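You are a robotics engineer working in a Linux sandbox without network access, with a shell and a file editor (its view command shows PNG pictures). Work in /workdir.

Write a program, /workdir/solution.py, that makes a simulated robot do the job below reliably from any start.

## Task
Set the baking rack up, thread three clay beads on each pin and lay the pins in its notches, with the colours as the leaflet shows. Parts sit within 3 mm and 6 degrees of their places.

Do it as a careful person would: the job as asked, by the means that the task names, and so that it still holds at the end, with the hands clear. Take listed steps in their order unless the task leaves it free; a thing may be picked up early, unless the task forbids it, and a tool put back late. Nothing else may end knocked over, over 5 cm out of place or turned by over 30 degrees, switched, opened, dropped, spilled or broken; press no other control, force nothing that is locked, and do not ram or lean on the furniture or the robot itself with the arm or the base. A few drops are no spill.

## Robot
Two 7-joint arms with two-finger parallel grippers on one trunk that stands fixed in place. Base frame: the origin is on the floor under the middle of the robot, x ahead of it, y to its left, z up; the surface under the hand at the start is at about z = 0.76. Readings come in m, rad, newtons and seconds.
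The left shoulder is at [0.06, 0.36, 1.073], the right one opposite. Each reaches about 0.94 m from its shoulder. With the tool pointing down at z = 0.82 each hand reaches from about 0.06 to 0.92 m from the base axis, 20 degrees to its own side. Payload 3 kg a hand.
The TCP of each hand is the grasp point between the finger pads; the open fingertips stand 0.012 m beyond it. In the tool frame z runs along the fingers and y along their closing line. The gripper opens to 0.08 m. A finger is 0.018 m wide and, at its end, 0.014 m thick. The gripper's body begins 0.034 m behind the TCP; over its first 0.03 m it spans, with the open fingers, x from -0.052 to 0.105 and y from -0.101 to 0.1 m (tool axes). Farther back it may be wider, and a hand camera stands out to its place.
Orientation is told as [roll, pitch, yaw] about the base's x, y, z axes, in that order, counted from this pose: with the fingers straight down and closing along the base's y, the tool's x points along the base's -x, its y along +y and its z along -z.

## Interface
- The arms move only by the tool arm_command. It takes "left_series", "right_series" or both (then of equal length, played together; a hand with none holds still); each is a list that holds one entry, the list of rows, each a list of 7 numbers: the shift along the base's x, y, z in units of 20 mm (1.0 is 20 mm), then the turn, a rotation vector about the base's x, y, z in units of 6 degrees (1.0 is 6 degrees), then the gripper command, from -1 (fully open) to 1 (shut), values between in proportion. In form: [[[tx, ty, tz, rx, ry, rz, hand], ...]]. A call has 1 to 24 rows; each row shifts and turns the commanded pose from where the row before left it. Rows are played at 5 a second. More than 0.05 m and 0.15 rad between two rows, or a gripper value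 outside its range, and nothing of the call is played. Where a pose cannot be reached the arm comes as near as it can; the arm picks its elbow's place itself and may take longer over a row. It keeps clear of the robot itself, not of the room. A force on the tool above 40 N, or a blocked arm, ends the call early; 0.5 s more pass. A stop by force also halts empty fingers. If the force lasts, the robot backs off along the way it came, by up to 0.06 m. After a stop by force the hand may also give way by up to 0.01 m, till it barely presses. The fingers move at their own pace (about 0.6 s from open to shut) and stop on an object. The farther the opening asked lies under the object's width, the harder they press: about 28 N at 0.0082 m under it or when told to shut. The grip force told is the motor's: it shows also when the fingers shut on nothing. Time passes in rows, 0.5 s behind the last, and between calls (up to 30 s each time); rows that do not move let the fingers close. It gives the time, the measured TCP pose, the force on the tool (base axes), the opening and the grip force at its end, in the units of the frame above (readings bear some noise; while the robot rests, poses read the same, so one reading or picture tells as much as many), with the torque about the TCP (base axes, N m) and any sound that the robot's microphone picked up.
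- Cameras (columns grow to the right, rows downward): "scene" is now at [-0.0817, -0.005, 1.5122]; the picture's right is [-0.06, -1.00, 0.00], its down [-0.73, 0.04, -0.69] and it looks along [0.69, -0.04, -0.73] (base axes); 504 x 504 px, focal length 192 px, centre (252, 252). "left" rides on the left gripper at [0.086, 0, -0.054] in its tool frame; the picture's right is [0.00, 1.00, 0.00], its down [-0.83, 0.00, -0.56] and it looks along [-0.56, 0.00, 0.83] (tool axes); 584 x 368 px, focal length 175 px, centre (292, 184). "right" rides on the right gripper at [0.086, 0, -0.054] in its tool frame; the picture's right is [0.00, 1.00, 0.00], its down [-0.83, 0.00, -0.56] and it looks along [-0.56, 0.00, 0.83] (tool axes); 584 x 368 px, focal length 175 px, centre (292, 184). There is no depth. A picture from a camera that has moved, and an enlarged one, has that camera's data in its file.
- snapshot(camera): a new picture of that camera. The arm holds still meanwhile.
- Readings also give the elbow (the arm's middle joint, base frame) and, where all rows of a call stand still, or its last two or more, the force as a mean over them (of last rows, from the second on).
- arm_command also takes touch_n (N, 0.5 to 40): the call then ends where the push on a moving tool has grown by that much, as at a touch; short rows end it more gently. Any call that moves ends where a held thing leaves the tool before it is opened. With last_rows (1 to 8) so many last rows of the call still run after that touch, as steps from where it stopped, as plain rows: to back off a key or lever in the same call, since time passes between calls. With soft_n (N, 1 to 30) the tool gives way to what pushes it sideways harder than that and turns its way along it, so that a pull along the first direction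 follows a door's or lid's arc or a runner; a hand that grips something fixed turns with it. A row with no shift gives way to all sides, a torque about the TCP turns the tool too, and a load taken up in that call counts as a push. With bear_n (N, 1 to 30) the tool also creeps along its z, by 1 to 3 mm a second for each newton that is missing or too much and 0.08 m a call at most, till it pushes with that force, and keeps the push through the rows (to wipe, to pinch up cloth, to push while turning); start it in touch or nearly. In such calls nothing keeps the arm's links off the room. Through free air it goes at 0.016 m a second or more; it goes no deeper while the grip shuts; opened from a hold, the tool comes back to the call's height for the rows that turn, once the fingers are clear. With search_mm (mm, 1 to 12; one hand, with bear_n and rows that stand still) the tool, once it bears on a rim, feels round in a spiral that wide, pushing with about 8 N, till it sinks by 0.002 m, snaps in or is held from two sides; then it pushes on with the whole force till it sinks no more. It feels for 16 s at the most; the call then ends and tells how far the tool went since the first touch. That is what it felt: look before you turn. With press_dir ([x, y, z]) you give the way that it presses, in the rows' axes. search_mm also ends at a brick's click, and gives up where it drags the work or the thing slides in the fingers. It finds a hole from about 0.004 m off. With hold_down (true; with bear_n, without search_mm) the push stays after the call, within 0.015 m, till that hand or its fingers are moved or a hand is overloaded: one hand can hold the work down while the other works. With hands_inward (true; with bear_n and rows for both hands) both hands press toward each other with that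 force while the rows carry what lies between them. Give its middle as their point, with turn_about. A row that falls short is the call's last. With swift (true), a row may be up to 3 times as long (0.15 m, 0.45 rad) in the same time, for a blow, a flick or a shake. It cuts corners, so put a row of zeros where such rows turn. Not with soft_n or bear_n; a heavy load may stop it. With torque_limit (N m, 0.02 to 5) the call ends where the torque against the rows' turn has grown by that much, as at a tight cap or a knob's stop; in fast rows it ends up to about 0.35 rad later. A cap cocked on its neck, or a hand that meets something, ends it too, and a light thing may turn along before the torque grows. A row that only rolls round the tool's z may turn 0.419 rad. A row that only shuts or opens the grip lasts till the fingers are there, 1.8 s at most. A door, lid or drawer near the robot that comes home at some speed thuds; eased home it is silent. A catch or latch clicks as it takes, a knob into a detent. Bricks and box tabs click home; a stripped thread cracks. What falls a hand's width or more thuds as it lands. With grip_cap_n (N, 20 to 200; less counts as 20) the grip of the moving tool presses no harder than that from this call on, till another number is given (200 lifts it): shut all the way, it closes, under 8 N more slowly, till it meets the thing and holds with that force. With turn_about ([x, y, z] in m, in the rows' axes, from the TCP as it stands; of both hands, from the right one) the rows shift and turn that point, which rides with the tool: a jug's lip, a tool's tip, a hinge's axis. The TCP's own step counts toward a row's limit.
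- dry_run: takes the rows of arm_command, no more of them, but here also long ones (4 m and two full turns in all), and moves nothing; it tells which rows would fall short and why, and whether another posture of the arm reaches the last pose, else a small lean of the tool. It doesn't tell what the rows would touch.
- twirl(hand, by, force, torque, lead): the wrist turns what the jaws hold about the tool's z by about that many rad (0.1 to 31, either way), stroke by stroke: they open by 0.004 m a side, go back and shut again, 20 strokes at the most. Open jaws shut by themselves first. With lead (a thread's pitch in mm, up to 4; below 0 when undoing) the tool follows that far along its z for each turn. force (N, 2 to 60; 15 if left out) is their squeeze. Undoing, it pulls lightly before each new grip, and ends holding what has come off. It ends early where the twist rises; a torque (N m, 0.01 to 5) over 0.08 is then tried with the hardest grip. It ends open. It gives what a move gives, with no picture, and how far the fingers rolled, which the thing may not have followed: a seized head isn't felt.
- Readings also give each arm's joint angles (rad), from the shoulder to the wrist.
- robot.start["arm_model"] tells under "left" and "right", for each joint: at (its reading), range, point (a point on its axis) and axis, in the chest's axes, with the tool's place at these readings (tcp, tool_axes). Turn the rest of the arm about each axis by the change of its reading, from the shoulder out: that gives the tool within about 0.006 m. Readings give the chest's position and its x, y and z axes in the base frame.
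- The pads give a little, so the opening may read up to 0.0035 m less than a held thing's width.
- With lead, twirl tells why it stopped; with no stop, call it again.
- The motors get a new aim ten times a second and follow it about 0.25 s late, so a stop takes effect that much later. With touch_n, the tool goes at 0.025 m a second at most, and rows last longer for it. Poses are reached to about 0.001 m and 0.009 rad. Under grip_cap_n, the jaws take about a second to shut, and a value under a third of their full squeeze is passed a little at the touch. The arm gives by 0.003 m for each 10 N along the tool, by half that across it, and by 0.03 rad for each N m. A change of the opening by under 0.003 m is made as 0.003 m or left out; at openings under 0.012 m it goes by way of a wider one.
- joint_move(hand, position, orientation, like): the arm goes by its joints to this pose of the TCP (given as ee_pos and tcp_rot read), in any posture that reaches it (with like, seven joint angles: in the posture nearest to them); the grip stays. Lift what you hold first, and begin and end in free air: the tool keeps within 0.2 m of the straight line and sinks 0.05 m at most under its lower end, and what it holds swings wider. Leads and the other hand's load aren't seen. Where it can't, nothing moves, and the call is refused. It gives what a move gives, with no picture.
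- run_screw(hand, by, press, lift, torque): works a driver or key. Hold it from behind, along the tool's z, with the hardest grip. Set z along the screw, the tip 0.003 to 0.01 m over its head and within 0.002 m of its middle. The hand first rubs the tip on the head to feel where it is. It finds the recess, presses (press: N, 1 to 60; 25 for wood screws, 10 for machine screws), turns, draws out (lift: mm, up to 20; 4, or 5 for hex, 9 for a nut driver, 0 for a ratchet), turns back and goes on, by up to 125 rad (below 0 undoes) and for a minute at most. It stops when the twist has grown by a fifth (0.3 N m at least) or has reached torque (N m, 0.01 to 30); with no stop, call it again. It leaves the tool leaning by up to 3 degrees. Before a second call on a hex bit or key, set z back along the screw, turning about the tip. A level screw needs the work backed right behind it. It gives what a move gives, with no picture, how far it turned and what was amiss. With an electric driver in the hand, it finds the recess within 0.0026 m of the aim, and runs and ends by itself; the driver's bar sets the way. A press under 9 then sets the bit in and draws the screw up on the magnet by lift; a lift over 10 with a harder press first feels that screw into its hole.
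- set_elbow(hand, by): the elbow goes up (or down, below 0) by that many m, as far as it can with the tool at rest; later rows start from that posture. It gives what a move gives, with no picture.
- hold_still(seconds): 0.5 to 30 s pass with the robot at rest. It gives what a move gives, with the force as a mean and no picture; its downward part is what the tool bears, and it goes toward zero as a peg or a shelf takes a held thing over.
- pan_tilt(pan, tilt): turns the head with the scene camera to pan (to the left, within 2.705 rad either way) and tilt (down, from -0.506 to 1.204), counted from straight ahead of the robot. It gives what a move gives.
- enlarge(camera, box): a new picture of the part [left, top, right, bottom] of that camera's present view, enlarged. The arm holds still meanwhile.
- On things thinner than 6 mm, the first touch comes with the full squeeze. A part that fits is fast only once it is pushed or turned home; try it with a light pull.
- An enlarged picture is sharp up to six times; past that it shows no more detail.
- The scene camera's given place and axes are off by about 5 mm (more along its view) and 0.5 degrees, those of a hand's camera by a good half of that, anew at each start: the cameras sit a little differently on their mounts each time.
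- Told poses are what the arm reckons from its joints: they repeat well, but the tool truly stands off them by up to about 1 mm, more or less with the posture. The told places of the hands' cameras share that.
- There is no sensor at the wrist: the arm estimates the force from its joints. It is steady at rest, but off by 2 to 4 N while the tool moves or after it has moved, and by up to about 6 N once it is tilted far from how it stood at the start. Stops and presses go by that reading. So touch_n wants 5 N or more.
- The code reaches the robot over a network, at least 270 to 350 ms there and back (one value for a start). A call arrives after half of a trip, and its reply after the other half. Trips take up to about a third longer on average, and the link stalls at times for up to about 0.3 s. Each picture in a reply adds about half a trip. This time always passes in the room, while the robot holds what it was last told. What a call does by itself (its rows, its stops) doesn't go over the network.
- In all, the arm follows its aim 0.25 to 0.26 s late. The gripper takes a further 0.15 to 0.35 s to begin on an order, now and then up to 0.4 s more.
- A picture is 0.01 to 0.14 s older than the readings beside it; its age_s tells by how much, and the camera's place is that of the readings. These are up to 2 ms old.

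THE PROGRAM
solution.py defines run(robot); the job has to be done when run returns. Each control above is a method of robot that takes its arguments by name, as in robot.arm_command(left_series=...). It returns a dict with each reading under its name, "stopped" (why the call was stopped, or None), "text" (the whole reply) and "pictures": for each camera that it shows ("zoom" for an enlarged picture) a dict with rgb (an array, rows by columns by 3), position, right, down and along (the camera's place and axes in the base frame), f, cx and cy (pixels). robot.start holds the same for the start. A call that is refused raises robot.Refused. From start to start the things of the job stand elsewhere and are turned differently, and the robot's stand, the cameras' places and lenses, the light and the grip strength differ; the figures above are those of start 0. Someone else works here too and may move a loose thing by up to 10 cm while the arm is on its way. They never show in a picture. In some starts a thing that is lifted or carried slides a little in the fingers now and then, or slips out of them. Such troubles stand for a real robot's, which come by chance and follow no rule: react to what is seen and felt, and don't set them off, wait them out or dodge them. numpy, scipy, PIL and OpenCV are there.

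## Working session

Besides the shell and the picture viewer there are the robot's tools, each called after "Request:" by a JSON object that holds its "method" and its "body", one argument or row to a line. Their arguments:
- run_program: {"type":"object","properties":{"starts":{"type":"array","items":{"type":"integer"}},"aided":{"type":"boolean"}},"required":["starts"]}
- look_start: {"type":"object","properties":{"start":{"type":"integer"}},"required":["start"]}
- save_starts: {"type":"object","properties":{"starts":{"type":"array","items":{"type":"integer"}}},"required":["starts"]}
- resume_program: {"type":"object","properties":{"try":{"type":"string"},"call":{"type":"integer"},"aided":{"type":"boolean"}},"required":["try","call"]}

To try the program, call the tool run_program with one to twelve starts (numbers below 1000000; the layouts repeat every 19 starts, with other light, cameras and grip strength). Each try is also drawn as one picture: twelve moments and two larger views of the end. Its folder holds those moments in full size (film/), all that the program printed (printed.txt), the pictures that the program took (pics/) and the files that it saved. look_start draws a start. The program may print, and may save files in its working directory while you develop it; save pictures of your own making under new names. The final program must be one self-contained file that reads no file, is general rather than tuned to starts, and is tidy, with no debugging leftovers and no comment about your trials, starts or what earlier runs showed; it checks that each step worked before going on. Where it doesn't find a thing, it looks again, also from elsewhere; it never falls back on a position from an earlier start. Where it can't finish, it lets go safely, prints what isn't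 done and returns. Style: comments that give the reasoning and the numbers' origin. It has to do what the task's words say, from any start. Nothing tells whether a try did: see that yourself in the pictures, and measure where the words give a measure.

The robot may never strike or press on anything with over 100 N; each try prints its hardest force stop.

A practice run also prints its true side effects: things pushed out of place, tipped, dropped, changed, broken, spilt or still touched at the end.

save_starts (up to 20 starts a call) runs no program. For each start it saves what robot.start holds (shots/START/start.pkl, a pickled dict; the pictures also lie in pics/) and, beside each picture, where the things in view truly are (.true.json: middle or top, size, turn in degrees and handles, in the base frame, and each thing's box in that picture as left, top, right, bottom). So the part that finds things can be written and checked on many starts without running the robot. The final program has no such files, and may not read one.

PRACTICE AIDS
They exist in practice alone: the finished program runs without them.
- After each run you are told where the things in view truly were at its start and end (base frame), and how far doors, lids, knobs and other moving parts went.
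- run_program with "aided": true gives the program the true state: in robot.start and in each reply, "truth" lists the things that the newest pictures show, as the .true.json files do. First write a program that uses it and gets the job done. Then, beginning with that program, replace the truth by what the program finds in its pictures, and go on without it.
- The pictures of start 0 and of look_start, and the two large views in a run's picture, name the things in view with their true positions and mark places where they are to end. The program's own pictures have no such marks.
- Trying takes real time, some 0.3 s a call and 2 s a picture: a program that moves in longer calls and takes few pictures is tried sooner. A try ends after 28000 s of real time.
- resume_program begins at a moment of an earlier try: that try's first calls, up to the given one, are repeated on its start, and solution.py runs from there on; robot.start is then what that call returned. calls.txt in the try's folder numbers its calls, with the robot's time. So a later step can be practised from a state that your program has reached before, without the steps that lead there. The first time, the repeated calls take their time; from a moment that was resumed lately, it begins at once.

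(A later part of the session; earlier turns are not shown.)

```bash
cd /workdir && cat src/c_kit.py src/d_plan.py src/e_eye.py
```

```text
# ---------------------------------------------------------------------------
# The kit
# ---------------------------------------------------------------------------

# Sizes as measured on the kit and on the leaflet's view from above.  Places are
# in the board's frame, whose origin is the middle of the base's top face as the
# kit is laid out.  The base itself is loose and has a frame of its own.
TOLERANCE = 3 * MM
DESK_HEIGHT = 0.76
DESK, MAT = -23 * MM, -14 * MM
# Boxes: middle u and v, top w, half sizes in u and v.
BOARD = vec(0, -40, -14, 300, 150) * MM
BASE = vec(0, 0, 0, 60, 72) * MM
PIN_BLOCK = vec(-140, -25, 8, 18, 80) * MM
SIDE_HOLDER = vec(-235, -25, 0, 40, 70) * MM
BOARD_RIM = 4.4 * MM                # bare wood round the mat

SLOTS = 38.5 * MM, -38.5 * MM
SLOT_HALF = vec(3.25, 60.9) * MM
SLOT_DEPTH = 10 * MM
SIDE_HALF = vec(2.5, 60, 24) * MM
# A side's middle as it stands in the holder, and in the base.
SIDE_HOMES = vec([-215, -25, 14], [-255, -25, 14]) * MM
SIDE_SEATS = np.array([(u, 0, SIDE_HALF[2] - SLOT_DEPTH) for u in SLOTS])
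NOTCHES = vec(40, 0, -40) * MM      # far, middle, near: the leaflet's order
NOTCH_OUTLINE = vec([7.6, 24], [3.1, 16.5], [3.1, 10], [-3.1, 10], [-3.1, 16.5], [-7.6, 24]) * MM
# A side's outline (v, w), anticlockwise; the part from the fourth corner on stands out of a slot.
SIDE_OUTLINE = np.concatenate([vec([-60, -10], [-60, -24], [60, -24], [60, -10], [60, 24]) * MM,
                               *(NOTCH_OUTLINE + (v, 0) for v in NOTCHES), vec([-60, 24], [-60, -10]) * MM])
NOTCH_HEIGHT = 26.5 * MM            # of the axis of a pin that lies in a notch

PIN_LENGTH, PIN_RADIUS = 125 * MM, 2.5 * MM
PIN_FEET = vec([-140, 40, -10], [-140, -25, -10], [-140, -90, -10]) * MM
COLLAR_TOP = 29.5 * MM              # counted from the pin's foot

BEAD_RADIUS, BEAD_LENGTH = 11 * MM, 20 * MM
BEAD_SAG = 0.7 * MM                 # the hole is 1.4 mm wider than the pin
BEAD_PLACES = vec(-21, 0, 21) * MM  # along u, as the leaflet draws them
# Outlines of the round parts as (height, radius); a pin's tip is at height 0.
BEAD_PROFILE = np.array([(s, 11.1 - 3.6 * abs(s / 10) ** 2.5) for s in np.linspace(-10, 10, 41)]) * MM
TIP_PROFILE = vec([0, 1.3], [-1.6, 2.5]) * MM
COLLAR_PROFILE = vec([0, 7.5], [-2.3, 7.5]) * MM
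BAND_HALF = 1.1 * MM                # half the width of the stripe round a bead's waist

# The leaflet is a card folded like a tent.  Its frame has its origin in the
# middle of the view from above, which is drawn at a scale of 0.726.
LEAFLET_SLOPE = vec(0, np.cos(60 * DEG), np.sin(60 * DEG))
LEAFLET_SCALE = 0.726
LEAFLET_HOME = vec(112, 183, 35.5) * MM     # give or take 7 cm to the sides
LEAFLET_MIDDLE = vec(-127 * MM, 0, 0) + 87 * MM * LEAFLET_SLOPE
LEAFLET_HALF = vec(210, 153) * MM


# ---------------------------------------------------------------------------
# Clearance and routes
# ---------------------------------------------------------------------------

# The hand as boxes in the tool frame (x, y and z ranges in mm), measured in
# pictures that one hand's camera took of the other hand.
HAND_BOXES = MM * np.array([
    [[-19, 19], [-103, 103], [-160, -34]],    # body, with the cable and grip above it
    [[-32, 32], [-32, 32], [-113, -88]],      # flange
    [[-53, -19], [-22, 22], [-85, -45]],      # box opposite the camera
    [[19, 75], [-8, 8], [-100, -70]],         # camera stalk
    [[72, 107], [-14, 14], [-86, -50]],       # camera
    [[-45, 45], [-32, 32], [-260, -113]],     # wrist, as a cross of two boxes
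    [[-32, 32], [-45, 45], [-260, -113]],
    [[-75, 75], [-75, 75], [-280, -150]],     # wrist joints, wherever they stand
])
FINGER_BOXES = MM * np.array([
    [[-9, 9], [0, 15], [-8, 12]],             # tip, with y counted from the pad
    [[-10.5, 10.5], [4, 26], [-34, -8]],      # shank
])
AMPLE_GAP = 12 * MM     # several times the error of any place that was measured
LEAST_EASE = 0.08       # rad left to each joint's end, since the robot picks its own elbow


def finger_boxes(opening):
    finger = FINGER_BOXES + vec(0, opening / 2, 0)[:, None]
    mirrored = finger.copy()
    mirrored[:, 1] = -finger[:, 1, ::-1]
    return np.concatenate([finger, mirrored])


def finger_drop(tilt):
    """How far the lowest corner of a fingertip stands under the grasp point."""
    return FINGER_BOXES[0, 2, 1] * np.cos(tilt) + FINGER_BOXES[0, 0, 1] * abs(np.sin(tilt))


def box_points(boxes, spacing):
    """A grid of points through each box."""
    return np.concatenate([np.stack(np.meshgrid(*(np.linspace(a, b, 2 + int((b - a) / spacing)) for a, b in box)),
                                    -1).reshape(-1, 3) for box in boxes])


# Only the parts of the hand below the wrist can come near the floor.
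HAND_POINTS = box_points(HAND_BOXES[:5].clip(-90 * MM), 15 * MM)


def balls(points, radius):
    points = np.reshape(points, (-1, 3))
    return np.c_[points, np.full(len(points), radius)]


def sheet(centre, half_a, half_b, spacing):
    """A grid of points over a rectangle given by its middle and half edges."""
    a, b = (np.linspace(-1, 1, 2 + int(2 * np.linalg.norm(h) / spacing)) for h in (half_a, half_b))
    return centre + a[:, None, None] * half_a + b[None, :, None] * half_b


def within(box, local, margin=0.0):
    return (np.abs(local[..., :2] - box[:2]) < box[3:] + margin).all(-1)


class Room:
    """What the hands have to keep clear of: named clouds of balls, and the floor under them."""

    def __init__(self, board):
        self.board = self.base = board
        self.things = {}
        self.mishaps = []   # the arms and poses at which the present step has gone wrong

    def floor(self, points, margin=3 * MM):
        """The height of the desk, the board or the block at points, or a margin beside them."""
        on_board, on_base = self.board.local(points), self.base.local(points)
        height = DESK
        for box, local in (BOARD, on_board), (PIN_BLOCK, on_board), (SIDE_HOLDER, on_board), (BASE, on_base):
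            height = np.where(within(box, local, margin), box[2], height)
        return self.board.origin[2] + height

    def gap(self, poses, opening, without=(), load=None):
        """Least gap between the hand (with its load, as boxes) and the things at any pose."""
        things = np.concatenate([b for name, b in self.things.items() if name not in without])
        fingers, load = finger_boxes(opening), np.zeros((0, 3, 2)) if load is None else load
        boxes = np.concatenate([HAND_BOXES, fingers, load])
        middles, halves = boxes.mean(2), np.diff(boxes)[..., 0] / 2
        body = np.concatenate([HAND_POINTS] + [box_points([box], 1) for box in load])
        tips = box_points(fingers, 5 * MM)
        least = 20 * MM

        def over_floor(points):
            low = points[points[:, 2] < self.board.origin[2] + PIN_BLOCK[2] + least]
            return (low[:, 2] - self.floor(low)).min(initial=least)

        for pose in poses:
            R = pose.R
            # The fingertips are meant to come close to the floor; they only must not touch it.
            if over_floor(pose.p + tips @ R.T) < 0.8 * MM:
                return -1.0
            least = over_floor(pose.p + body @ R.T).clip(max=least)
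            local = (things[:, :3] - pose.p) @ R
            near = (np.abs(local[:, :2]).max(1) < 0.15) & (local[:, 2] < 0.17)
            if near.any():
                outside = np.abs(local[near, None] - middles) - halves
                distance = np.linalg.norm(np.maximum(outside, 0), axis=2) + np.minimum(outside.max(2), 0)
                least = min(least, (distance - things[near, 3:]).min())
            if least < 0:
                break
        return float(least)

    def rate(self, arm, pose, opening, without=(), load=None, least=1.5 * MM):
        """How good it is to come straight down to a pose: up to 2, or None if it cannot be done."""
        if self.gap([pose], opening, without, load) < least:
            return None
        top = pose.at_height(max(pose.p[2], self.board.origin[2] + PIN_LENGTH + 30 * MM))
        ease = arm.kinematics.ease(pose)
        if ease < LEAST_EASE:
            return None
        gap = self.gap([pose] + between(pose, top, 12 * MM, 1), opening, without, load)
        ease = min(ease, arm.kinematics.ease(top))
        if gap < least or ease < LEAST_EASE:
            return None
        rating = min(gap / AMPLE_GAP, 1) + min(ease / 0.4, 1)
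        # What has gone wrong is not tried the same way again while there is another way.
        for failed, where in self.mishaps:
            if failed is arm:
                alike = np.linalg.norm((where.p - pose.p)[:2]) < 40 * MM and abs(where.yaw - pose.yaw) < 25 * DEG
                rating *= 0.6 if alike else 0.93
        return rating

    def can_swing(self, start, end):
        """Whether there is room for a move by the joints, which strays 0.2 m aside and 0.05 m down."""
        things = np.concatenate(list(self.things.values()))
        way = np.linspace(start, end, 20)
        # The hand reaches another 0.1 m aside and, when it leans, some way below the tool.
        near = (np.linalg.norm((things[:, None, :3] - way)[..., :2], axis=2) < 0.3).any(1)
        return things[near, 2].max(initial=self.board.origin[2]) < min(start[2], end[2]) - 0.1

    def route(self, arm, goal, load=None):
        """Waypoints up, across and down to a goal, as low and direct as is safe."""
        start, kinematics = arm.pose, arm.kinematics
        opening = max(arm.opening, arm.width)
        # A tilted tool cannot swing round at full stretch, nor close to the
        # shoulder: the detour turns it at a comfortable distance.
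        bearings = [kinematics.bearing(pose.p) for pose in (start, goal)]
        middle = kinematics.shoulder + 0.5 * level(np.mean(bearings))
        detour = [Pose(middle, pose.yaw + np.mean(bearings) - bearing, pose.tilt)
                  for pose, bearing in zip((start, goal), bearings)]
        for rise in (0, 0.155, 0.2, 0.26, 0.34):
            for vias in ([], detour) if rise else ([],):
                z = self.board.origin[2] + rise
                way = [pose.at_height(max(pose.p[2], z)) for pose in [start, goal]]
                way[1:1] = [via.at_height(max(z, (start.p[2] + goal.p[2]) / 2)) for via in vias]
                poses = way[:1] + [p for a, b in zip(way, way[1:]) for p in between(a, b, 25 * MM, 0.2)]
                if (self.gap(poses, opening, load=load) >= AMPLE_GAP
                        and all(kinematics.ease(pose) > 0.03 for pose in poses[2::2])
                        and arm.can_follow(way + [goal])):
                    return way + [goal]
        raise NoRoute(f"the {arm.name} hand has no clear route")


# ---------------------------------------------------------------------------
# Hand cameras
# ---------------------------------------------------------------------------

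CAMERA_MOUNT = vec(86, 0, -54) * MM
CAMERA_AXES = unit(vec([0, 1, 0], [-0.83, 0, -0.56], [-0.56, 0, 0.83]))
# The middle of the part of the view that the fingers leave free, in tool axes.
CLEAR_SIGHT = turn(vec(0, -18 * DEG, 0)) @ UP
# Edges of a black finger pad as the camera sees them: start, end and outward
# direction, with y counted from the pad's face.  Measured with cameras that
# were calibrated from ten views of the rack's base.
PAD_EDGES = np.array([
    [[10.9, 8.15, -7], [10.9, 8.15, 8], [0, 1, 0]],
    [[10.9, 6.8, -7], [-5.5, 6.8, -7], [0, 1, 0]],
    [[10.9, 8.15, 8], [10.9, 2, 8], [0, 0, 1]],
    [[-5.5, 6.8, -7], [-5.5, 2, -7], [-1, 0, 0]],
]) * MM


class Eye:
    """A hand's camera, placed by the hand's own readings."""

    def __init__(self, arm):
        self.arm = arm
        self.full = View.of(arm.robot.start["pictures"][arm.name])
        self.error, self.grey = np.zeros(6), np.ones(3, np.float32)

    def placed(self, view):
        R = self.arm.R
        return View(view.rgb / self.grey, self.arm.p + R @ CAMERA_MOUNT, CAMERA_AXES @ R.T,
                    view.f, view.centre).corrected(self.error)

    def look(self, points, radius=0.0):
        """An enlarged picture of the points and what lies within radius of them."""
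        wide = self.placed(self.full)
        points = np.reshape(points, (-1, 3))
        reach = (1.3 * radius * wide.f / wide.depth(points))[:, None]
        pixels = np.clip(wide.project(points), 0, wide.size)
        low, high = (pixels - reach).min(0), (pixels + reach).max(0)
        # Enlarging more than six times shows nothing more.
        half = wide.size / 2 * np.clip(((high - low) / wide.size).max(), 1 / 6, 0.99)
        middle = np.clip((low + high) / 2, half, wide.size - half)
        box = np.r_[middle - half, middle + half].astype(int).tolist()
        reply = self.arm.robot.enlarge(camera=self.arm.name, box=box)
        return self.placed(View.of(reply["pictures"]["zoom"]))

    def calibrate(self):
        """Find how the camera really sits from its open fingers.  Returns whether that worked.

        The mount is off by some millimetres.  The fingers are what has to meet
        the parts, so they make the best reference.  They also serve as a grey
        card, which makes the colours of the two cameras comparable.
        """
        self.error, self.grey = np.zeros(6), np.ones(3, np.float32)
        edges = PAD_EDGES.copy()
        edges[:, :2, 1] += self.arm.width / 2
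        a, b, outward = np.concatenate([edges, edges * vec(1, -1, 1)]).transpose(1, 0, 2) @ self.arm.R.T
        shares = np.linspace(0.12, 0.88, 12)[:, None, None]
        points = (self.arm.p + a + shares * (b - a)).reshape(-1, 3)
        outward, along = (np.tile(unit(d), (len(shares), 1)) for d in (outward, b - a))
        view = self.look(points, 10 * MM)
        channel = np.log(view.brightness + 0.05)
        error, (met,) = fit_edges(lambda x: [view.corrected(x).edges(channel, points, outward, 1, along)],
                                  [3 * MM] * 3 + [0.3 * DEG] * 3, vec(8, 6, 4, 2, 1, 0.5, 0.5) * MM, step=0.3)
        if met.mean() < 0.8:
            return False
        plastic = [(10.9 * MM, sign * (self.arm.width / 2 + 10.5 * MM), z * MM) for sign in (-1, 1) for z in range(-4, 6)]
        grey = np.nanmedian(sample(view.rgb, view.corrected(error).project(self.arm.p + plastic @ self.arm.R.T)), 0)
        self.error, self.grey = error, grey / grey.mean()
        return True
```

```bash
cd /workdir && cat src/f_see.py
```

```text
# ---------------------------------------------------------------------------
# Finding the parts
# ---------------------------------------------------------------------------

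def find_board(view):
    """Where the board lies, to about 3 cm, or None.

    The desk as seen from above is matched against a plan of the board, in
    brightness and in warmth of colour: a dark mat, a bright base, wooden holders.
    """
    cell, corner = 7 * MM, vec(-0.2, -1.1, DESK_HEIGHT - DESK)
    image = np.log(flatten(view, corner + UP * MAT, vec(cell, 0, 0), vec(0, cell, 0), (315, 220)) + 10)
    if np.isnan(image).all():
        return None
    image = np.where(np.isnan(image), np.nanmean(image, (0, 1)), image) @ np.float32([[1, 4], [1, 0], [1, -4]]) / 3
    rows, columns = np.mgrid[-55:56, -55:56] * cell
    best, found = 0.45, None    # other things in a room reach about 0.4
    for yaw in np.arange(-180, 180, 4) * DEG:
        local = Frame(np.zeros(3), yaw).local(np.dstack([columns, rows, 0 * rows])) + vec(0, BOARD[1], 0)
        plan = np.tile(np.float32([0, 1]), rows.shape + (1,))
        plan[within(BOARD, local)] = 0, 0
        plan[within(BASE, local)] = 0.7, 0
        plan[within(PIN_BLOCK, local) | within(SIDE_HOLDER, local)] = 0.4, 0.8
        inside = within(BOARD, local, 20 * MM)
        plan = (plan - plan[inside].mean(0)) * inside[..., None]
        match = sum(cv2.filter2D(image[..., k], -1, plan[..., k]) for k in range(2)) / np.linalg.norm(plan)
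        sums, squares = (cv2.filter2D(image ** k, -1, np.float32(inside)) for k in (1, 2))
        match /= np.sqrt(np.maximum((squares - sums ** 2 / inside.sum()).sum(2), 0) + 0.01 * inside.sum())
        if match.max() > best:
            row, column = np.unravel_index(match.argmax(), match.shape)
            middle = Frame(corner + vec(column, row, 0) * cell, yaw)
            best, found = match.max(), Frame(middle.at(0, -BOARD[1], 0), yaw)
    return found


def fit_frame(view, channel, guess, shapes, reaches):
    """Fit a level frame by outlines in it, each with the sign of its edge.

    Returns the frame and, for each outline, the share of its points in view that were met.
    """
    def model(x):
        frame = guess.nudged(x)
        return [view.edges(channel, frame.at(points), outward @ frame.R.T, sign, along @ frame.R.T)
                for (points, outward, along), sign in shapes]

    x, met = fit_edges(model, reaches[0] * vec(1, 1, 0.3, 3), reaches, 0.15)
    frame = guess.nudged(x)
    shown = [view.shows(frame.at(points)).sum() for (points, _, _), _ in shapes]
    return frame, np.array([m.sum() / max(n, len(m) / 3) for m, n in zip(met, shown)])


def around(frame, reach, spacing):
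    """Frames on a grid round one, out to a reach."""
    steps = np.arange(-round(reach / spacing), round(reach / spacing) + 1) * spacing
    return [Frame(frame.at(u, v, 0), frame.yaw) for u in steps for v in steps]


def fit_board(view, guess, doubt):
    """The board's frame from its wooden parts against the mat, or None."""
    def block(box):
        points, outward, along = outline(rectangle(*box), 6 * MM)
        # Where the camera sees the block's flank, the wood ends down on the mat.
        points[((guess.local(view.position) - points) * outward).sum(1) > 0, 2] = MAT
        return (points, outward, along), -1

    warmth = np.log(blur(view.rgb, 0.9) + np.float32(0.2 * view.rgb.mean() + 1)) @ np.float32([1, 0, -1])
    shapes = [block(PIN_BLOCK), block(SIDE_HOLDER),
              (outline(rectangle(*BOARD[:3], *BOARD[3:] - BOARD_RIM), 8 * MM, 0.02), 1)]
    fits = [fit_frame(view, warmth, start, shapes, vec(12, 12, 8, 6, 6) * MM) for start in around(guess, doubt, 15 * MM)]
    frame, met = max(fits, key=lambda fit: fit[1].sum())
    dbg('   board fit', met.round(2))
    return frame if met.min() > 0.25 and met.mean() > 0.6 else None


def fit_base(view, guess, doubt=0.0):
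    """The frame of the rack's base, up to 4 mm or about doubt from the guess; or None."""
    rim = outline(rectangle(*BASE), 5 * MM)
    ends, flanks = rim[:, rim[1, :, 1] != 0], rim[:, rim[1, :, 0] != 0]
    slots = np.concatenate([outline(rectangle(u, 0, 0, *SLOT_HALF), 6 * MM, 0.15) for u in SLOTS], 1)
    channel = np.log(view.brightness + 0.1)
    # The slots look alike and would catch a rough guess wrongly, so the rim goes first.
    starts = [guess] + [fit_frame(view, channel, start, [(rim, -1)], vec(20, 20, 12, 7, 4) * MM)[0]
                        for start in around(guess, doubt, 25 * MM) if doubt]
    # The base is bare metal, which may mirror the dark hand: close up, edges of either sign count.
    fits = [fit_frame(view, channel, start, [(ends, 0), (flanks, 0), (slots, 0)], vec(4, 3, 2, 1, 1) * MM)
            for start in starts]
    frame, met = max(fits, key=lambda fit: fit[1].sum())
    dbg('   base fit', met.round(2))
    return frame if met[:2].min() > 0.2 and met.mean() > 0.4 else None


def read_leaflet(view, board):
    """The leaflet's frame and the colours of its beads (far to near, left to right), or None."""
    # The view from above is the only level grid of coloured discs on the card.
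    cell, shape = 1 * MM, (170, 260)
    column, row = board.R[:, 0] * cell, board.R @ LEAFLET_SLOPE * cell
    corner = board.at(LEAFLET_HOME) - shape[1] / 2 * column - shape[0] / 2 * row
    coloured = blur(np.float32(hue_distance(flatten(view, corner, column, row, shape), np.ones(3)) > 9 * DEG), 2.5)
    grid = np.array([(u, v, 0) for v in NOTCHES for u in BEAD_PLACES])

    def shifted(offsets):
        return np.array([ndimage.shift(coloured, -offset[1::-1] * LEAFLET_SCALE / cell, order=0) for offset in offsets])

    # One bead is white, so the palest disc does not count.
    match = np.sort(shifted(grid), 0)[1:].mean(0) - 3 * shifted((grid[:6] + grid[3:]) / 2).mean(0)
    j, i = np.unravel_index(blur(match, 2).argmax(), shape)
    guess = Frame(view.on_plane(view.project(corner + i * column + j * row), board.at(LEAFLET_HOME)), board.yaw)

    drawing = LEAFLET_SCALE * np.array([vec(1, 0, 0), LEAFLET_SLOPE, vec(0, 0, 0)])
    points, outward, along = outline(rectangle(*BASE), 8 * MM) @ drawing
    channel = view.brightness

    def model(x):
        frame = guess.nudged(x)
        return [view.edges(channel, frame.at(points), outward @ frame.R.T, 1, along @ frame.R.T)]

    x, (met,) = fit_edges(model, [5 * MM, 5 * MM, 1 * MM, 4 * DEG], vec(5, 4, 3, 2, 1.5) * MM)
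    if match[j, i] < 0.4 or met.mean() < 0.6:
        return None
    frame = guess.nudged(x)
    # Each disc is read left and right of its band.
    spots = vec([-6, -3, 0], [-6, 3, 0], [-4, 0, 0], [4, 0, 0], [6, -3, 0], [6, 3, 0]) * MM
    seen = sample(blur(view.rgb, 1), view.project(frame.at((grid[:, None] + spots) @ drawing)))
    colours = np.median(seen, 1)
    scatter = np.median([hue_distance(disc, colour) for disc, colour in zip(seen, colours)], 1)
    dbg('   leaflet', (scatter / DEG).round(1))
    return (frame, colours.reshape(3, 3, 3)) if (scatter < 3 * DEG).all() else None


def hue_distance(image, colour):
    """The angle between colours, which light and shade hardly change."""
    return np.arccos(np.clip(unit(image + 1e-3) @ unit(colour), -1, 1))


def is_pale(colour):
    return hue_distance(np.ones(3), colour) < 8 * DEG


def spot_bead(view, colour, middle, half, normal=UP, allowed=None):
    """The most bead-like spot of a colour in a square: its score (1 at best) and place."""
    cell = 1.5 * MM
    n = int(half / cell) + 14
    grid = np.mgrid[-n:n + 1, -n:n + 1].transpose(1, 2, 0) * cell
    places = middle + grid @ across(normal)
    image = sample(view.rgb, view.project(places))
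    # A bead and its drawing differ by up to 4 degrees, two beads by 8 and more.
    like = np.exp(-(hue_distance(image, colour) / (7 * DEG)) ** 2)
    if is_pale(colour):
        # White has the mat's hue and differs from it only in brightness.
        light = np.nan_to_num(image.mean(2), nan=view.rgb.mean())
        around = cv2.medianBlur(np.uint8(np.clip(light, 1, 255)), 37)
        like *= np.clip((light / around - 1.1) / 0.4, 0, 1)
    distance = np.hypot(*np.mgrid[-12:13, -12:13]) * cell / BEAD_RADIUS
    disc, ring = distance < 1, (distance > 1.25) & (distance < 1.65)
    score = cv2.filter2D(np.float32(np.nan_to_num(like)), -1, np.float32(disc / disc.sum() - 1.5 * ring / ring.sum()))
    usable = view.shows(places, 6) & (np.abs(grid).max(2) <= half)
    score[~(usable if allowed is None else usable & allowed(places))] = -1
    best = np.unravel_index(blur(score, 1).argmax(), score.shape)
    return float(score[best]), places[best]


def across(axis):
    """Two unit directions at right angles to an axis, as rows."""
    first = unit(np.cross(axis, UP if abs(axis[2]) < 0.7 else vec(1, 0, 0)))
    return np.array([first, np.cross(axis, first)])


def silhouette(view, channel, centre, axis, profile, angles):
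    """The outline of a convex body of revolution, whose profile lists (height, radius).

    Angles count round the line of sight from the side to which the axis points.
    """
    sight = centre - view.position
    lean = profile[:, 1].max() / np.linalg.norm(sight)
    sight = unit(sight)
    first = unit(axis - (axis @ sight) * sight + 1e-9)
    outward = np.cos(angles)[:, None] * first + np.sin(angles)[:, None] * np.cross(sight, first)
    # The outline is where a plane through the camera touches the body.
    normal = unit(outward - lean * sight)
    height = normal @ axis
    radial = normal - height[:, None] * axis
    touch = profile[(np.c_[height, np.linalg.norm(radial, axis=1)] @ profile.T).argmax(1)]
    points = centre + touch[:, :1] * axis + touch[:, 1:] * unit(radial)
    return view.edges(channel, points, outward, 0, np.cross(normal, points - view.position))


def shaft(view, channel, start, end):
    """The two outlines of a stretch of pin."""
    side = np.repeat([1, -1], 12)[:, None] * unit(np.cross(end - start, start - view.position))
    points = np.tile(np.linspace(start, end, 12), (2, 1)) + PIN_RADIUS * side
    return view.edges(channel, points, side, 0, np.tile(end - start, (24, 1)))


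def band(view, channel, centre, axis):
    """The two borders of the near part of the stripe round a bead's waist."""
    toward = view.position - centre
    front = unit(toward - (toward @ axis) * axis + 1e-9)
    angles = np.tile(np.linspace(-65, 65, 14) * DEG, 2)[:, None]
    radial = np.cos(angles) * front + np.sin(angles) * np.cross(axis, front)
    side = np.repeat([1, -1], 14)[:, None] * axis
    return view.edges(channel, centre + BEAD_RADIUS * radial + BAND_HALF * side, side, -1, np.cross(axis, radial))


def band_channel(view, colour):
    """Highest on a bead's band: white on a coloured bead, black on a white one."""
    return view.relative(view.rgb.min(2)) * (-1 if is_pale(colour) else 1)


def has_colour(view, centre, colour, others):
    """Whether the bead at a place is nearer to this colour than to any of the others."""
    spots = sheet(centre, *(6.5 * MM * across(unit(centre - view.position))), 1.5 * MM).reshape(-1, 3)
    seen = np.nanmedian(sample(view.rgb, view.project(spots)), 0)
    return bool(hue_distance(seen, colour) <= min(hue_distance(others.reshape(-1, 3), seen).min() + 1 * DEG, 12 * DEG))


def fit_bead(view, colour, guesses, doubt, sway=10 * DEG, held=False):
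    """A bead's centre and axis near one of the guesses (centre, axis), or None.

    doubt holds as rows how far and in which directions the centre may be off.
    """
    # A held bead sinks into the pads, which hide its flanks.
    ends = np.linspace(-1, 1, 18) * (64 if held else 85) * DEG
    colours = view.colours
    channel = band_channel(view, colour)
    fits = []
    for centre, axis in guesses:
        def placed(x):
            return centre + x[:3] @ doubt, unit(axis + x[3:] @ across(axis))

        def model(x):
            return [silhouette(view, colours, *placed(x), BEAD_PROFILE, np.r_[ends, ends + np.pi]),
                    band(view, channel, *placed(x))]

        # From a guess that is a millimetre off, the outline may settle on the band instead.
        starts = [np.r_[shift, 0, 0] for shift in np.r_[np.zeros((1, 3)), np.eye(3), -np.eye(3)]
                  if not 0 < np.linalg.norm(shift @ doubt) < 1 * MM]
        x, met = best_fit(model, [1, 1, 1, sway, sway], vec(2.5, 1.5, 1, 0.7, 0.5) * MM, starts)
        fits.append((met, placed(x)))
    met, found = max(fits, key=lambda fit: fit[0].sum())
    dbg('   bead fit', np.array([f[0].sum() for f in fits]).round(1), met.round(2))
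    return found if (met[0] > 0.5 if held else met.sum() > 1.0 and met.min() > 0.3) else None


def fit_standing_pin(views, foot, bare):
    """The tip of a pin that stands in the block with its top bare for some length, or None."""
    channels = [view.colours for view in views]

    def model(x):
        tip = foot + PIN_LENGTH * UP + x[:3]
        axis = unit(tip - foot - vec(*x[3:], 0))
        return [edges for view, channel in zip(views, channels) for edges in (
            shaft(view, channel, tip - 3 * MM * axis, tip - bare * axis),
            silhouette(view, channel, tip, axis, TIP_PROFILE, np.linspace(-70, 70, 12) * DEG))]

    # The pin leans by up to 2 degrees in its hole, which moves the tip by 4 mm.
    starts = [vec(x, y, 0, 0, 0) * MM for x in (-4, 0, 4) for y in (-4, 0, 4)]
    x, met = best_fit(model, vec(5, 5, 0.8, 2, 2) * MM, vec(2.5, 1.5, 0.8, 0.5) * MM, starts, 0.2)
    dbg('   pin fit', (x / MM).round(1), met.round(2))
    return foot + PIN_LENGTH * UP + x[:3] if np.sort(met[::2])[-2] > 0.6 and met[1::2].max() > 0.4 else None


# A side: its middle, and its own axes (across, along and up) as columns.
Plate = namedtuple("Plate", "centre R")


def plate_edges(plate, camera, corners):
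    """Points, outward normals and directions, in its own axes, of the edges that a side shows."""
    camera = (camera - plate.centre) @ plate.R
    face = vec(np.sign(camera[0]) * SIDE_HALF[0], 0, 0)
    parts = []
    for a, b in zip(corners, corners[1:]):
        a, b = np.r_[0, a], np.r_[0, b]
        points = a + np.linspace(0.2, 0.8, 2 + int(np.linalg.norm(b - a) / (5 * MM)))[:, None] * (b - a)
        along = unit(b - a)
        outward = np.cross(along, vec(1, 0, 0))
        # Where the camera sees onto the narrow face, its far edge shows as well.
        for offset in (face, -face) if unit(camera - a) @ outward > 0.4 else (face,):
            parts.append(np.stack(np.broadcast_arrays(points + offset, outward, along)))
    return np.concatenate(parts, 1)


def fit_side(view, guesses, doubt, corners=SIDE_OUTLINE[3:], reaches=vec(3, 2, 1.2, 0.7, 0.5) * MM):
    """A side near one of the guesses, or None; doubt is for its shifts and turns in its own axes."""
    colours = view.colours
    fits = []
    for guess in guesses:
        points, outward, along = plate_edges(guess, view.position, corners)

        def placed(x):
            return Plate(guess.centre + guess.R @ x[:3], guess.R @ turn(x[3:]))

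        def model(x):
            centre, R = placed(x)
            return [view.edges(colours, centre + points @ R.T, outward @ R.T, 0, along @ R.T)]

        x, (met,) = fit_edges(model, doubt, reaches, 0.2)
        fits.append((met.mean(), placed(x)))
    share, plate = max(fits, key=lambda fit: fit[0])
    dbg('   side fit', np.sort([f[0] for f in fits])[::-1][:4].round(2))
    return plate if share > 0.55 else None


# For a side that is out of its slot: turns to start from, then the doubt, the outline and the reaches of the fit.
ROUGH_SWINGS = np.r_[np.zeros((1, 3)), np.diag([5, 10, 5]), -np.diag([5, 10, 5])] * DEG
ROUGH_FIT = vec(5 * MM, 3 * MM, 4 * MM, 4 * DEG, 10 * DEG, 6 * DEG), SIDE_OUTLINE, vec(5, 4, 3, 2, 1.2, 0.7, 0.5) * MM


def spot_side(view, middle, z, half, other):
    """A side that lies or leans anyhow in a square about height z, and is not the other one; or None."""
    # It is told by its three notches, which look less deep when they are seen aslant.
    notch = np.r_[vec([12, 24]) * MM, NOTCH_OUTLINE, vec([-12, 24]) * MM] - (0, SIDE_HALF[2])
    shapes = [strokes(line for v in NOTCHES for line in itertools.pairwise(notch * (1, depth) + (v, 0))) for depth in (1, 0.65)]
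    crests = match_shapes(view, middle, half, z + vec(-9, 7, 23, 39, 55) * MM, shapes)
    other_crest = other.centre + SIDE_HALF[2] * other.R[:, 2]
    crests = (crest for crest in crests if np.linalg.norm(np.cross(other_crest - crest.origin, unit(crest.origin - view.position))) > 15 * MM)
    for crest in itertools.islice(crests, 3):
        turns = [crest.R @ turn(vec(0, pitch, 0)) @ turn(vec(lean, 0, 0)) @ vec([0, 1, 0], [0, 0, 1], [1, 0, 0])
                 for lean in np.arange(-60, 121, 20) * DEG for pitch in vec(0, -12, 12) * DEG]
        plate = fit_side(view, [Plate(crest.origin - R @ (SIDE_HALF * (1, 0, 1)), R) for R in turns], *ROUGH_FIT)
        if plate and np.linalg.norm(np.cross(other.centre - plate.centre, other.R[:, 1])) > 12 * MM:
            return plate
    return None


# A pin with its beads: its middle, its direction toward the tip, and where the beads sit along it.
Skewer = namedtuple("Skewer", "middle axis beads")
STACKED = COLLAR_TOP - PIN_LENGTH / 2 + BEAD_LENGTH * vec(0.5, 1.5, 2.5)


def fit_skewer(view, colours, guesses, doubt):
    """A pin with beads of these colours near one of the guesses, or None.

    doubt is for the pin's shift along itself, across and up, for its turn
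    across and up, and for the beads' shift along the pin.
    """
    image = view.colours
    channels = [band_channel(view, colour) for colour in colours]
    flanks = np.r_[np.arange(55, 130, 10), np.arange(235, 310, 10)] * DEG
    ends = np.linspace(-60, 60, 8) * DEG
    fits = []
    for guess in guesses:
        def placed(x):
            middle = guess.middle + x[:3] @ np.r_[[guess.axis], across(guess.axis)]
            return Skewer(middle, unit(guess.axis + x[3:5] @ across(guess.axis)), guess.beads + x[5] + x[6:])

        def model(x):
            middle, axis, beads = placed(x)
            foot, tip = middle + PIN_LENGTH / 2 * np.outer([-1, 1], axis)
            centres = middle + beads[:, None] * axis - BEAD_SAG * UP
            return ([band(view, channel, centre, axis) for channel, centre in zip(channels, centres)]
                    + [silhouette(view, image, centre, axis, BEAD_PROFILE, flanks) for centre in centres]
                    + [shaft(view, image, foot + 3 * MM * axis, foot + 20 * MM * axis),
                       shaft(view, image, tip - 3 * MM * axis, tip - 28 * MM * axis),
                       silhouette(view, image, foot, -axis, TIP_PROFILE, ends),
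                       silhouette(view, image, tip, axis, TIP_PROFILE, ends),
                       silhouette(view, image, foot + COLLAR_TOP * axis, axis, COLLAR_PROFILE, ends + np.pi)])

        spread = np.r_[doubt, np.full(len(colours), doubt[5] / 2)]
        x, met = best_fit(model, spread, vec(4, 2.5, 1.5, 0.8, 0.5) * MM, [None], 0.25)
        fits.append((met, placed(x), x))
    met, found, x = max(fits, key=lambda fit: fit[0].sum())
    dbg('   skewer fit', np.array([f[0].sum() for f in fits]).round(1), (x / MM).round(1), met.round(1))
    return found if met[:len(colours)].min() > 0.4 and met.mean() > 0.55 else None
```

```bash
cd /workdir && cat src/b_cam.py; cat dev.py; cat ed.py; cat src/0_dbg.py; cat rec.py
```

```text
# ---------------------------------------------------------------------------
# Pictures and edge fitting
# ---------------------------------------------------------------------------

class Frame(namedtuple("Frame", "origin yaw")):
    """A level frame on the desk: u to the right, v away from the front, w up."""

    @property
    def R(self):
        return turn(UP * self.yaw)

    def at(self, *local):
        """Base-frame place of local coordinates, given as an array or as u, v, w."""
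        return self.origin + np.asarray(local[0] if len(local) == 1 else local, float) @ self.R.T

    def local(self, points):
        return (points - self.origin) @ self.R

    def nudged(self, x):
        return Frame(self.origin + x[:3], self.yaw + x[3])


# Points of a model's edges as a picture shows them: their pixels, the pixel
# direction across the edge, the pixels to a metre there, and whether the
# channel rises (1) or falls (-1) across the edge, or does either (0).
Edges = namedtuple("Edges", "channel pixels across scale sign")


class View(namedtuple("View", "rgb position axes f centre")):
    """A picture with its pinhole camera; the axes are right, down and along."""

    @classmethod
    def of(cls, picture):
        axes = np.array([picture[k] for k in ("right", "down", "along")], float)
        return cls(np.asarray(picture["rgb"], np.float32), np.array(picture["position"], float),
                   axes, float(picture["f"]), vec(picture["cx"], picture["cy"]))

    def corrected(self, error):
        """The view with its camera shifted and turned in its own axes."""
        return self._replace(position=self.position + error[:3] @ self.axes,
                             axes=turn(error[3:]) @ self.axes)

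    @property
    def size(self):
        return vec(self.rgb.shape[1], self.rgb.shape[0])

    @property
    def brightness(self):
        """Relative to the whole picture, so that contrasts do not depend on the light."""
        return blur(self.rgb.mean(2) / np.float32(self.rgb.mean() + 10), 0.8)

    def relative(self, image):
        """A channel against its surroundings, so that edges count alike in light and in shade."""
        return blur(image, 0.9) / (blur(image, 10) + np.float32(0.2 * self.rgb.mean() + 1))

    @property
    def colours(self):
        return self.relative(self.rgb)

    def depth(self, points):
        return np.maximum((points - self.position) @ self.axes[2], 1 * MM)

    def project(self, points):
        flat = (points - self.position) @ self.axes[:2].T
        return self.centre + self.f * flat / self.depth(points)[..., None]

    def ray(self, pixel):
        return unit(np.r_[(pixel - self.centre) / self.f, 1] @ self.axes)

    def on_plane(self, pixel, point, normal=UP):
        ray = self.ray(pixel)
        return self.position + ray * ((point - self.position) @ normal) / (ray @ normal)

    def shows(self, points, margin=2):
        pixels = self.project(points)
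        return ((pixels > margin) & (pixels < self.size - margin)).all(-1)

    def edges(self, channel, points, outward, sign=0, along=None):
        """Edges at points; outward leads across them, along (if given) follows them."""
        pixels = self.project(points)
        across = self.project(points + 0.1 * MM * outward) - pixels
        if along is not None:
            normal = (self.project(points + 0.1 * MM * along) - pixels)[:, ::-1] * vec(1, -1)
            across = normal * np.where((normal * across).sum(1) < 0, -1, 1)[:, None]
        return Edges(channel, pixels, unit(across + 1e-12), self.f / self.depth(points),
                     np.broadcast_to(sign, len(points)))


def sample(image, pixels):
    """Interpolated values at pixels; NaN outside the picture."""
    flat = (pixels.reshape(-1, pixels.shape[-2], 2) - 0.5).astype(np.float32)
    values = cv2.remap(image, flat[..., 0], flat[..., 1], cv2.INTER_LINEAR,
                       borderMode=cv2.BORDER_CONSTANT, borderValue=(np.nan,) * 4)
    return values.reshape(pixels.shape[:-1] + image.shape[2:])


def blur(image, sigma):
    return cv2.GaussianBlur(image, (0, 0), sigma)


def outline(corners, spacing, trim=0.1):
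    """Points, outward normals and directions along a level anticlockwise polygon."""
    parts = []
    for a, b in zip(corners, np.roll(corners, -1, 0)):
        shares = np.linspace(trim, 1 - trim, max(3, int(np.linalg.norm(b - a) / spacing)))
        along = np.tile(unit(b - a), (len(shares), 1))
        parts.append(np.stack([a + shares[:, None] * (b - a), np.cross(along, UP), along]))
    return np.concatenate(parts, 1)


def rectangle(u, v, w, half_u, half_v):
    return vec(u, v, w) + vec([-1, -1, 0], [1, -1, 0], [1, 1, 0], [-1, 1, 0]) * vec(half_u, half_v, 0)


def seek(edges, reach, step):
    """Pixel offset and contrast of the best edge within reach (m) across each point."""
    span = np.maximum(reach * edges.scale, 2.0)
    shares = np.linspace(-1, 1, 25)
    line = edges.pixels[:, None] + (span[:, None] * shares)[..., None] * edges.across[:, None]
    gap = np.maximum(span / 12, 1.2)[:, None, None] * edges.across[:, None]
    beside = 1.5 * edges.across[:, None, ::-1] * vec(1, -1)
    rise = sum(sample(edges.channel, line + gap + k * beside) - sample(edges.channel, line - gap + k * beside)
               for k in (-1, 0, 1)) / 3
    if rise.ndim == 3:
        rise = np.linalg.norm(rise, axis=2)
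    rise = np.nan_to_num(np.where(edges.sign[:, None] == 0, np.abs(rise), edges.sign[:, None] * rise))
    peak = (rise[:, 1:-1] >= rise[:, :-2]) & (rise[:, 1:-1] >= rise[:, 2:])
    best = (np.where(peak, rise[:, 1:-1], 0) * np.exp(-shares[1:-1] ** 2)).argmax(1)
    rows = np.arange(len(best))
    before, top, after = (rise[rows, best + k] for k in range(3))
    fine = np.clip((before - after) / np.minimum(2 * (before - 2 * top + after), -1e-9), -0.5, 0.5)
    return (best + fine - 11) / 12 * span, np.clip(top / step, 0, 1) * peak[rows, best]


def fit_edges(model, spread, reaches, step=0.12, start=None):
    """Fit parameters so that the model's edges lie on those in the pictures.

    model maps parameters to a list of Edges; spread is how far each parameter
    is expected to lie from 0.  Edges are sought within each reach in turn, and
    count fully from a contrast of step on.  Returns the parameters and, for
    each Edges, which of its points were met by an edge.
    """
    spread = np.asarray(spread, float)
    x = np.zeros(len(spread)) if start is None else np.array(start, float)

    def pixels(at):
        return np.concatenate([e.pixels for e in model(at)])

    for reach in reaches:
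        edges = model(x)
        offset, contrast = np.concatenate([seek(e, reach, step) for e in edges], 1)
        here, across, scale = (np.concatenate([getattr(e, k) for e in edges])
                               for k in ("pixels", "across", "scale"))
        J = np.stack([((pixels(x + 1e-3 * d) - here) * across).sum(1) * 1e3 for d in np.diag(spread)], 1)
        noise = np.maximum(reach * scale / 4, 0.5)
        change = np.zeros(len(x))
        for _ in range(6):
            miss = (offset - J @ change) / noise
            weight = (contrast / noise / (1 + miss ** 2)) ** 2
            change = np.linalg.solve(J.T @ (J * weight[:, None]) + np.eye(len(x)),
                                     J.T @ (weight * offset) - x / spread)
        x = x + change * spread
    met = (np.abs(miss) < 2) & (contrast > 0.4)
    return x, np.split(met, np.cumsum([len(e.pixels) for e in edges])[:-1])


def best_fit(model, spread, reaches, starts, step=0.3):
    """Fit from each start and keep the result that meets most edges.

    Returns the parameters and the share of the points met in each Edges.
    """
    fits = [fit_edges(model, spread, reaches, step, start) for start in starts]
    x, met = max(fits, key=lambda fit: np.concatenate(fit[1]).sum())
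    return x, np.array([m.mean() for m in met])


def flatten(view, corner, column, row, shape):
    """The picture as it falls on a plane, sampled in steps of column and row from a corner."""
    j, i = np.mgrid[:shape[0], :shape[1]]
    return sample(view.rgb, view.project(corner + i[..., None] * column + j[..., None] * row))


def strokes(lines):
    """Points every 2 mm along level lines, given by their ends, and the lines' headings there."""
    parts = [(np.linspace(a, b, 2 + int(np.linalg.norm(b - a) / (2 * MM)), endpoint=False)[1:], heading(b - a)) for a, b in lines]
    return np.concatenate([np.c_[points, np.full(len(points), angle)] for points, angle in parts])


def match_shapes(view, middle, half, heights, shapes):
    """Yields frames in a square, at any of the heights, in which one of the shapes fits the edges; the best first.

    Bare metal mirrors whatever is near, so only the directions of edges count,
    and not their contrast.  Directions are doubled to make both senses alike.
    """
    cell, rim = 2 * MM, 34
    n, found = int(half / cell) + rim, []
    for z in heights:
        corner = vec(*middle[:2], z) - vec(n, n, 0) * cell
        image = flatten(view, corner, vec(cell / 2, 0, 0), vec(0, cell / 2, 0), (4 * n + 1, 4 * n + 1))
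        gy, gx = np.nan_to_num(np.gradient(blur(image, 0.6), axis=(0, 1)))
        field = blur(np.stack([gy * gy - gx * gx, -2 * gx * gy, gx * gx + gy * gy], 2).sum(3), 1.2)[::2, ::2]
        field = field[..., :2] / (field[..., 2:] + 2 * np.median(field[field[..., 2] > 0, 2]))
        for shape, yaw in itertools.product(shapes, np.arange(0, 360, 4) * DEG):
            i, j = np.int32(np.round(shape[:, :2] @ turn(UP * yaw)[:2, :2].T / cell) + rim).T
            kernel = np.zeros((2 * rim + 1, 2 * rim + 1, 2), np.float32)
            np.add.at(kernel, (j, i), np.c_[np.cos(2 * (shape[:, 2] + yaw)), np.sin(2 * (shape[:, 2] + yaw))] / len(shape))
            match = sum(cv2.filter2D(field[..., k], -1, kernel[..., k]) for k in range(2))[rim:-rim, rim:-rim]
            j, i = np.unravel_index(match.argmax(), match.shape)
            found.append((match[j, i], Frame(corner + vec(i + rim, j + rim, 0) * cell, yaw)))
    told = []
    for score, frame in sorted(found, key=lambda pair: -pair[0]):
        sight = unit(frame.origin - view.position)
        if all(np.linalg.norm(sight - other) > 2 * DEG or abs(wrap(frame.yaw - yaw)) > 20 * DEG for other, yaw in told):
            told.append((sight, frame.yaw))
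            dbg('   shape', round(float(score), 2))
            yield frame
import json,glob,pickle,time,sys,os
from PIL import Image
for f in sorted(glob.glob('/workdir/src/[0a-y]_*.py')): exec(compile(open(f).read(),f,'exec'))
from mont import mont
from pic import load
np.set_printoptions(suppress=True,linewidth=170)
def V(f): return View.of(load(f))
def draw(view,edges,met=None,k=1):
    im=cv2.resize(np.clip(view.rgb,0,255).astype(np.uint8),None,fx=k,fy=k,interpolation=cv2.INTER_CUBIC)
    for i,e in enumerate(edges):
        px=e.pixels if hasattr(e,'pixels') else e
        for j,p in enumerate(px):
            c=(0,255,0) if met is None or met[i][j] else (255,0,255)
            x,y=np.floor(p*k).astype(int)
            if 0<=x<im.shape[1] and 0<=y<im.shape[0]: im[y:y+1+(k>1),x:x+1+(k>1)]=c
    return im
def replay(run):
    """list of (call index, name, kw, reply with pictures loaded) for the calls with pictures"""
    f=glob.glob(run+'/**/log.pkl',recursive=True)[0]; log=pickle.load(open(f,'rb'))
    files=sorted(glob.glob(run+'/pics/*.json')); files=[x for x in files if not x.endswith('true.json') and '/000_' not in x]
    files.sort(key=lambda x:int(os.path.basename(x).split('_')[0]))
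    k=0; out=[]; rd={}
    for i,(n,kw,r) in enumerate(log):
        rd.update(r); r=dict(rd); 
        if i==0:
            for c,p in r['pictures'].items(): p['file']=run+'/pics/000_'+c+'.png'
        else:
            for c,p in r['pictures'].items():
                p['file']=files[k][:-5]+'.png'; k+=1
        out.append((i,n,kw,r))
    assert k==len(files),(k,len(files))
    return out
def rgb(p): return np.array(Image.open(p['file']).convert('RGB'))
def tool(r,h): return np.array(r[h+'_ee_pos']),Rotation.from_euler('xyz',r[h+'_tcp_rot']).as_matrix()@TOOL_DOWN
def views(run):
    """(call no, eye name, View placed as the program does, truth) of all enlarges; the first two calibrate"""
    L=replay(run); st=L[0][3]; out=[]
    class A: pass
    eyes={}
    for i,n,kw,r in L:
        if n!='enlarge' or kw['camera']=='scene': continue
        h=kw['camera']; pic=dict(r['pictures']['zoom']); pic['rgb']=rgb(pic)
        if h not in eyes or not eyes[h].ok:
            a=A(); a.name=h; a.robot=A(); a.robot.start={'pictures':{h:dict(st['pictures'][h],rgb=np.zeros((368,584,3)))}}
            eyes[h]=e=Eye(a); a.p,a.R=tool(r,h); a.width=r[h+'_gripper_width']
            a.robot.enlarge=lambda **k:{'pictures':{'zoom':pic}}; e.ok=e.calibrate()
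        e=eyes[h]; e.arm.p,e.arm.R=tool(r,h)
        v=e.placed(View.of(pic)); out.append(namedtuple('Shot','i hand view truth p R width file told')(i,h,v,r.get('truth',[]),e.arm.p,e.arm.R,r[h+'_gripper_width'],pic['file'],pic['position']))
    return out
def true_board(s):
    from tab import things,frame
    c,R,yaw=frame(things(s%19)); return Frame(vec(*c,.783),yaw*DEG)
def sub(f,a,b):
    f='src/'+f; s=open(f).read(); assert s.count(a)==1,(f,a,s.count(a)); open(f,'w').write(s.replace(a,b))
def cut(f,a,b,new):
    f='src/'+f; s=open(f).read(); i=s.index(a); j=s.index(b,i) if b else len(s); open(f,'w').write(s[:i]+new+s[j:])
import numpy as _np
_np.set_printoptions(suppress=True, linewidth=250)
_log = []
def dbg(*a):
    _log.append(' '.join(str(x) for x in a))
    if __name__ in ('dev', '__main__') and not _quiet: print(_log[-1])
_quiet = False

import pickle as _pk, traceback as _tb
_job=run
class _Rec:
    def __init__(s,r):
        s._r=r; s.start=r.start; s.Refused=r.Refused; s.log=[]; s._add('start',{},r.start)
    def _add(s,name,kw,rep):
        o={k:v for k,v in rep.items() if k!='pictures'}
        o['pictures']={c:{k:v for k,v in p.items() if k!='rgb'} for c,p in rep.get('pictures',{}).items()}
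        s.log.append((name,kw,o))
    def __getattr__(s,n):
        def f(**kw):
            rep=getattr(s._r,n)(**kw); s._add(n,kw,rep)
            if rep.get('stopped') and 'as was asked' not in rep['stopped']: dbg('STOP call',len(s.log)-1,rep['stopped'][:90])
            return rep
        return f
def run(robot):
    r=_Rec(robot)
    try: _job(r)
    except Exception: dbg(_tb.format_exc()); print(_tb.format_exc()[-300:])
    finally: _pk.dump(r.log,open('log.pkl','wb')); _pk.dump(_fits,open('fits.pkl','wb')); open('dbg.txt','w').write('\n'.join(_log)+'\n')
_fits=[]; _vi={}
def _key(v): return (v.position.tobytes(),v.f,v.centre.tobytes())
_look=Eye.look
def _look2(s,*a,**k):
    v=_look(s,*a,**k); _vi[_key(v)]=(len(s.arm.robot.log)-1,s.grey); return v
Eye.look=_look2
def _enc(a):
    if isinstance(a,View): return ('V',_vi.get(_key(a)),tuple(a[1:]))
    if isinstance(a,(Plate,Skewer,Frame)): return (type(a).__name__,tuple(a))
    if isinstance(a,list): return [_enc(x) for x in a]
    return a
def _wrap(f):
    def g(*a,**k):
        r=f(*a,**k); _fits.append((f.__name__,[_enc(x) for x in a],k,_enc(r))); return r
    return g
fit_bead,fit_skewer,fit_side,fit_base,fit_board,fit_standing_pin=map(_wrap,(fit_bead,fit_skewer,fit_side,fit_base,fit_board,fit_standing_pin))
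```

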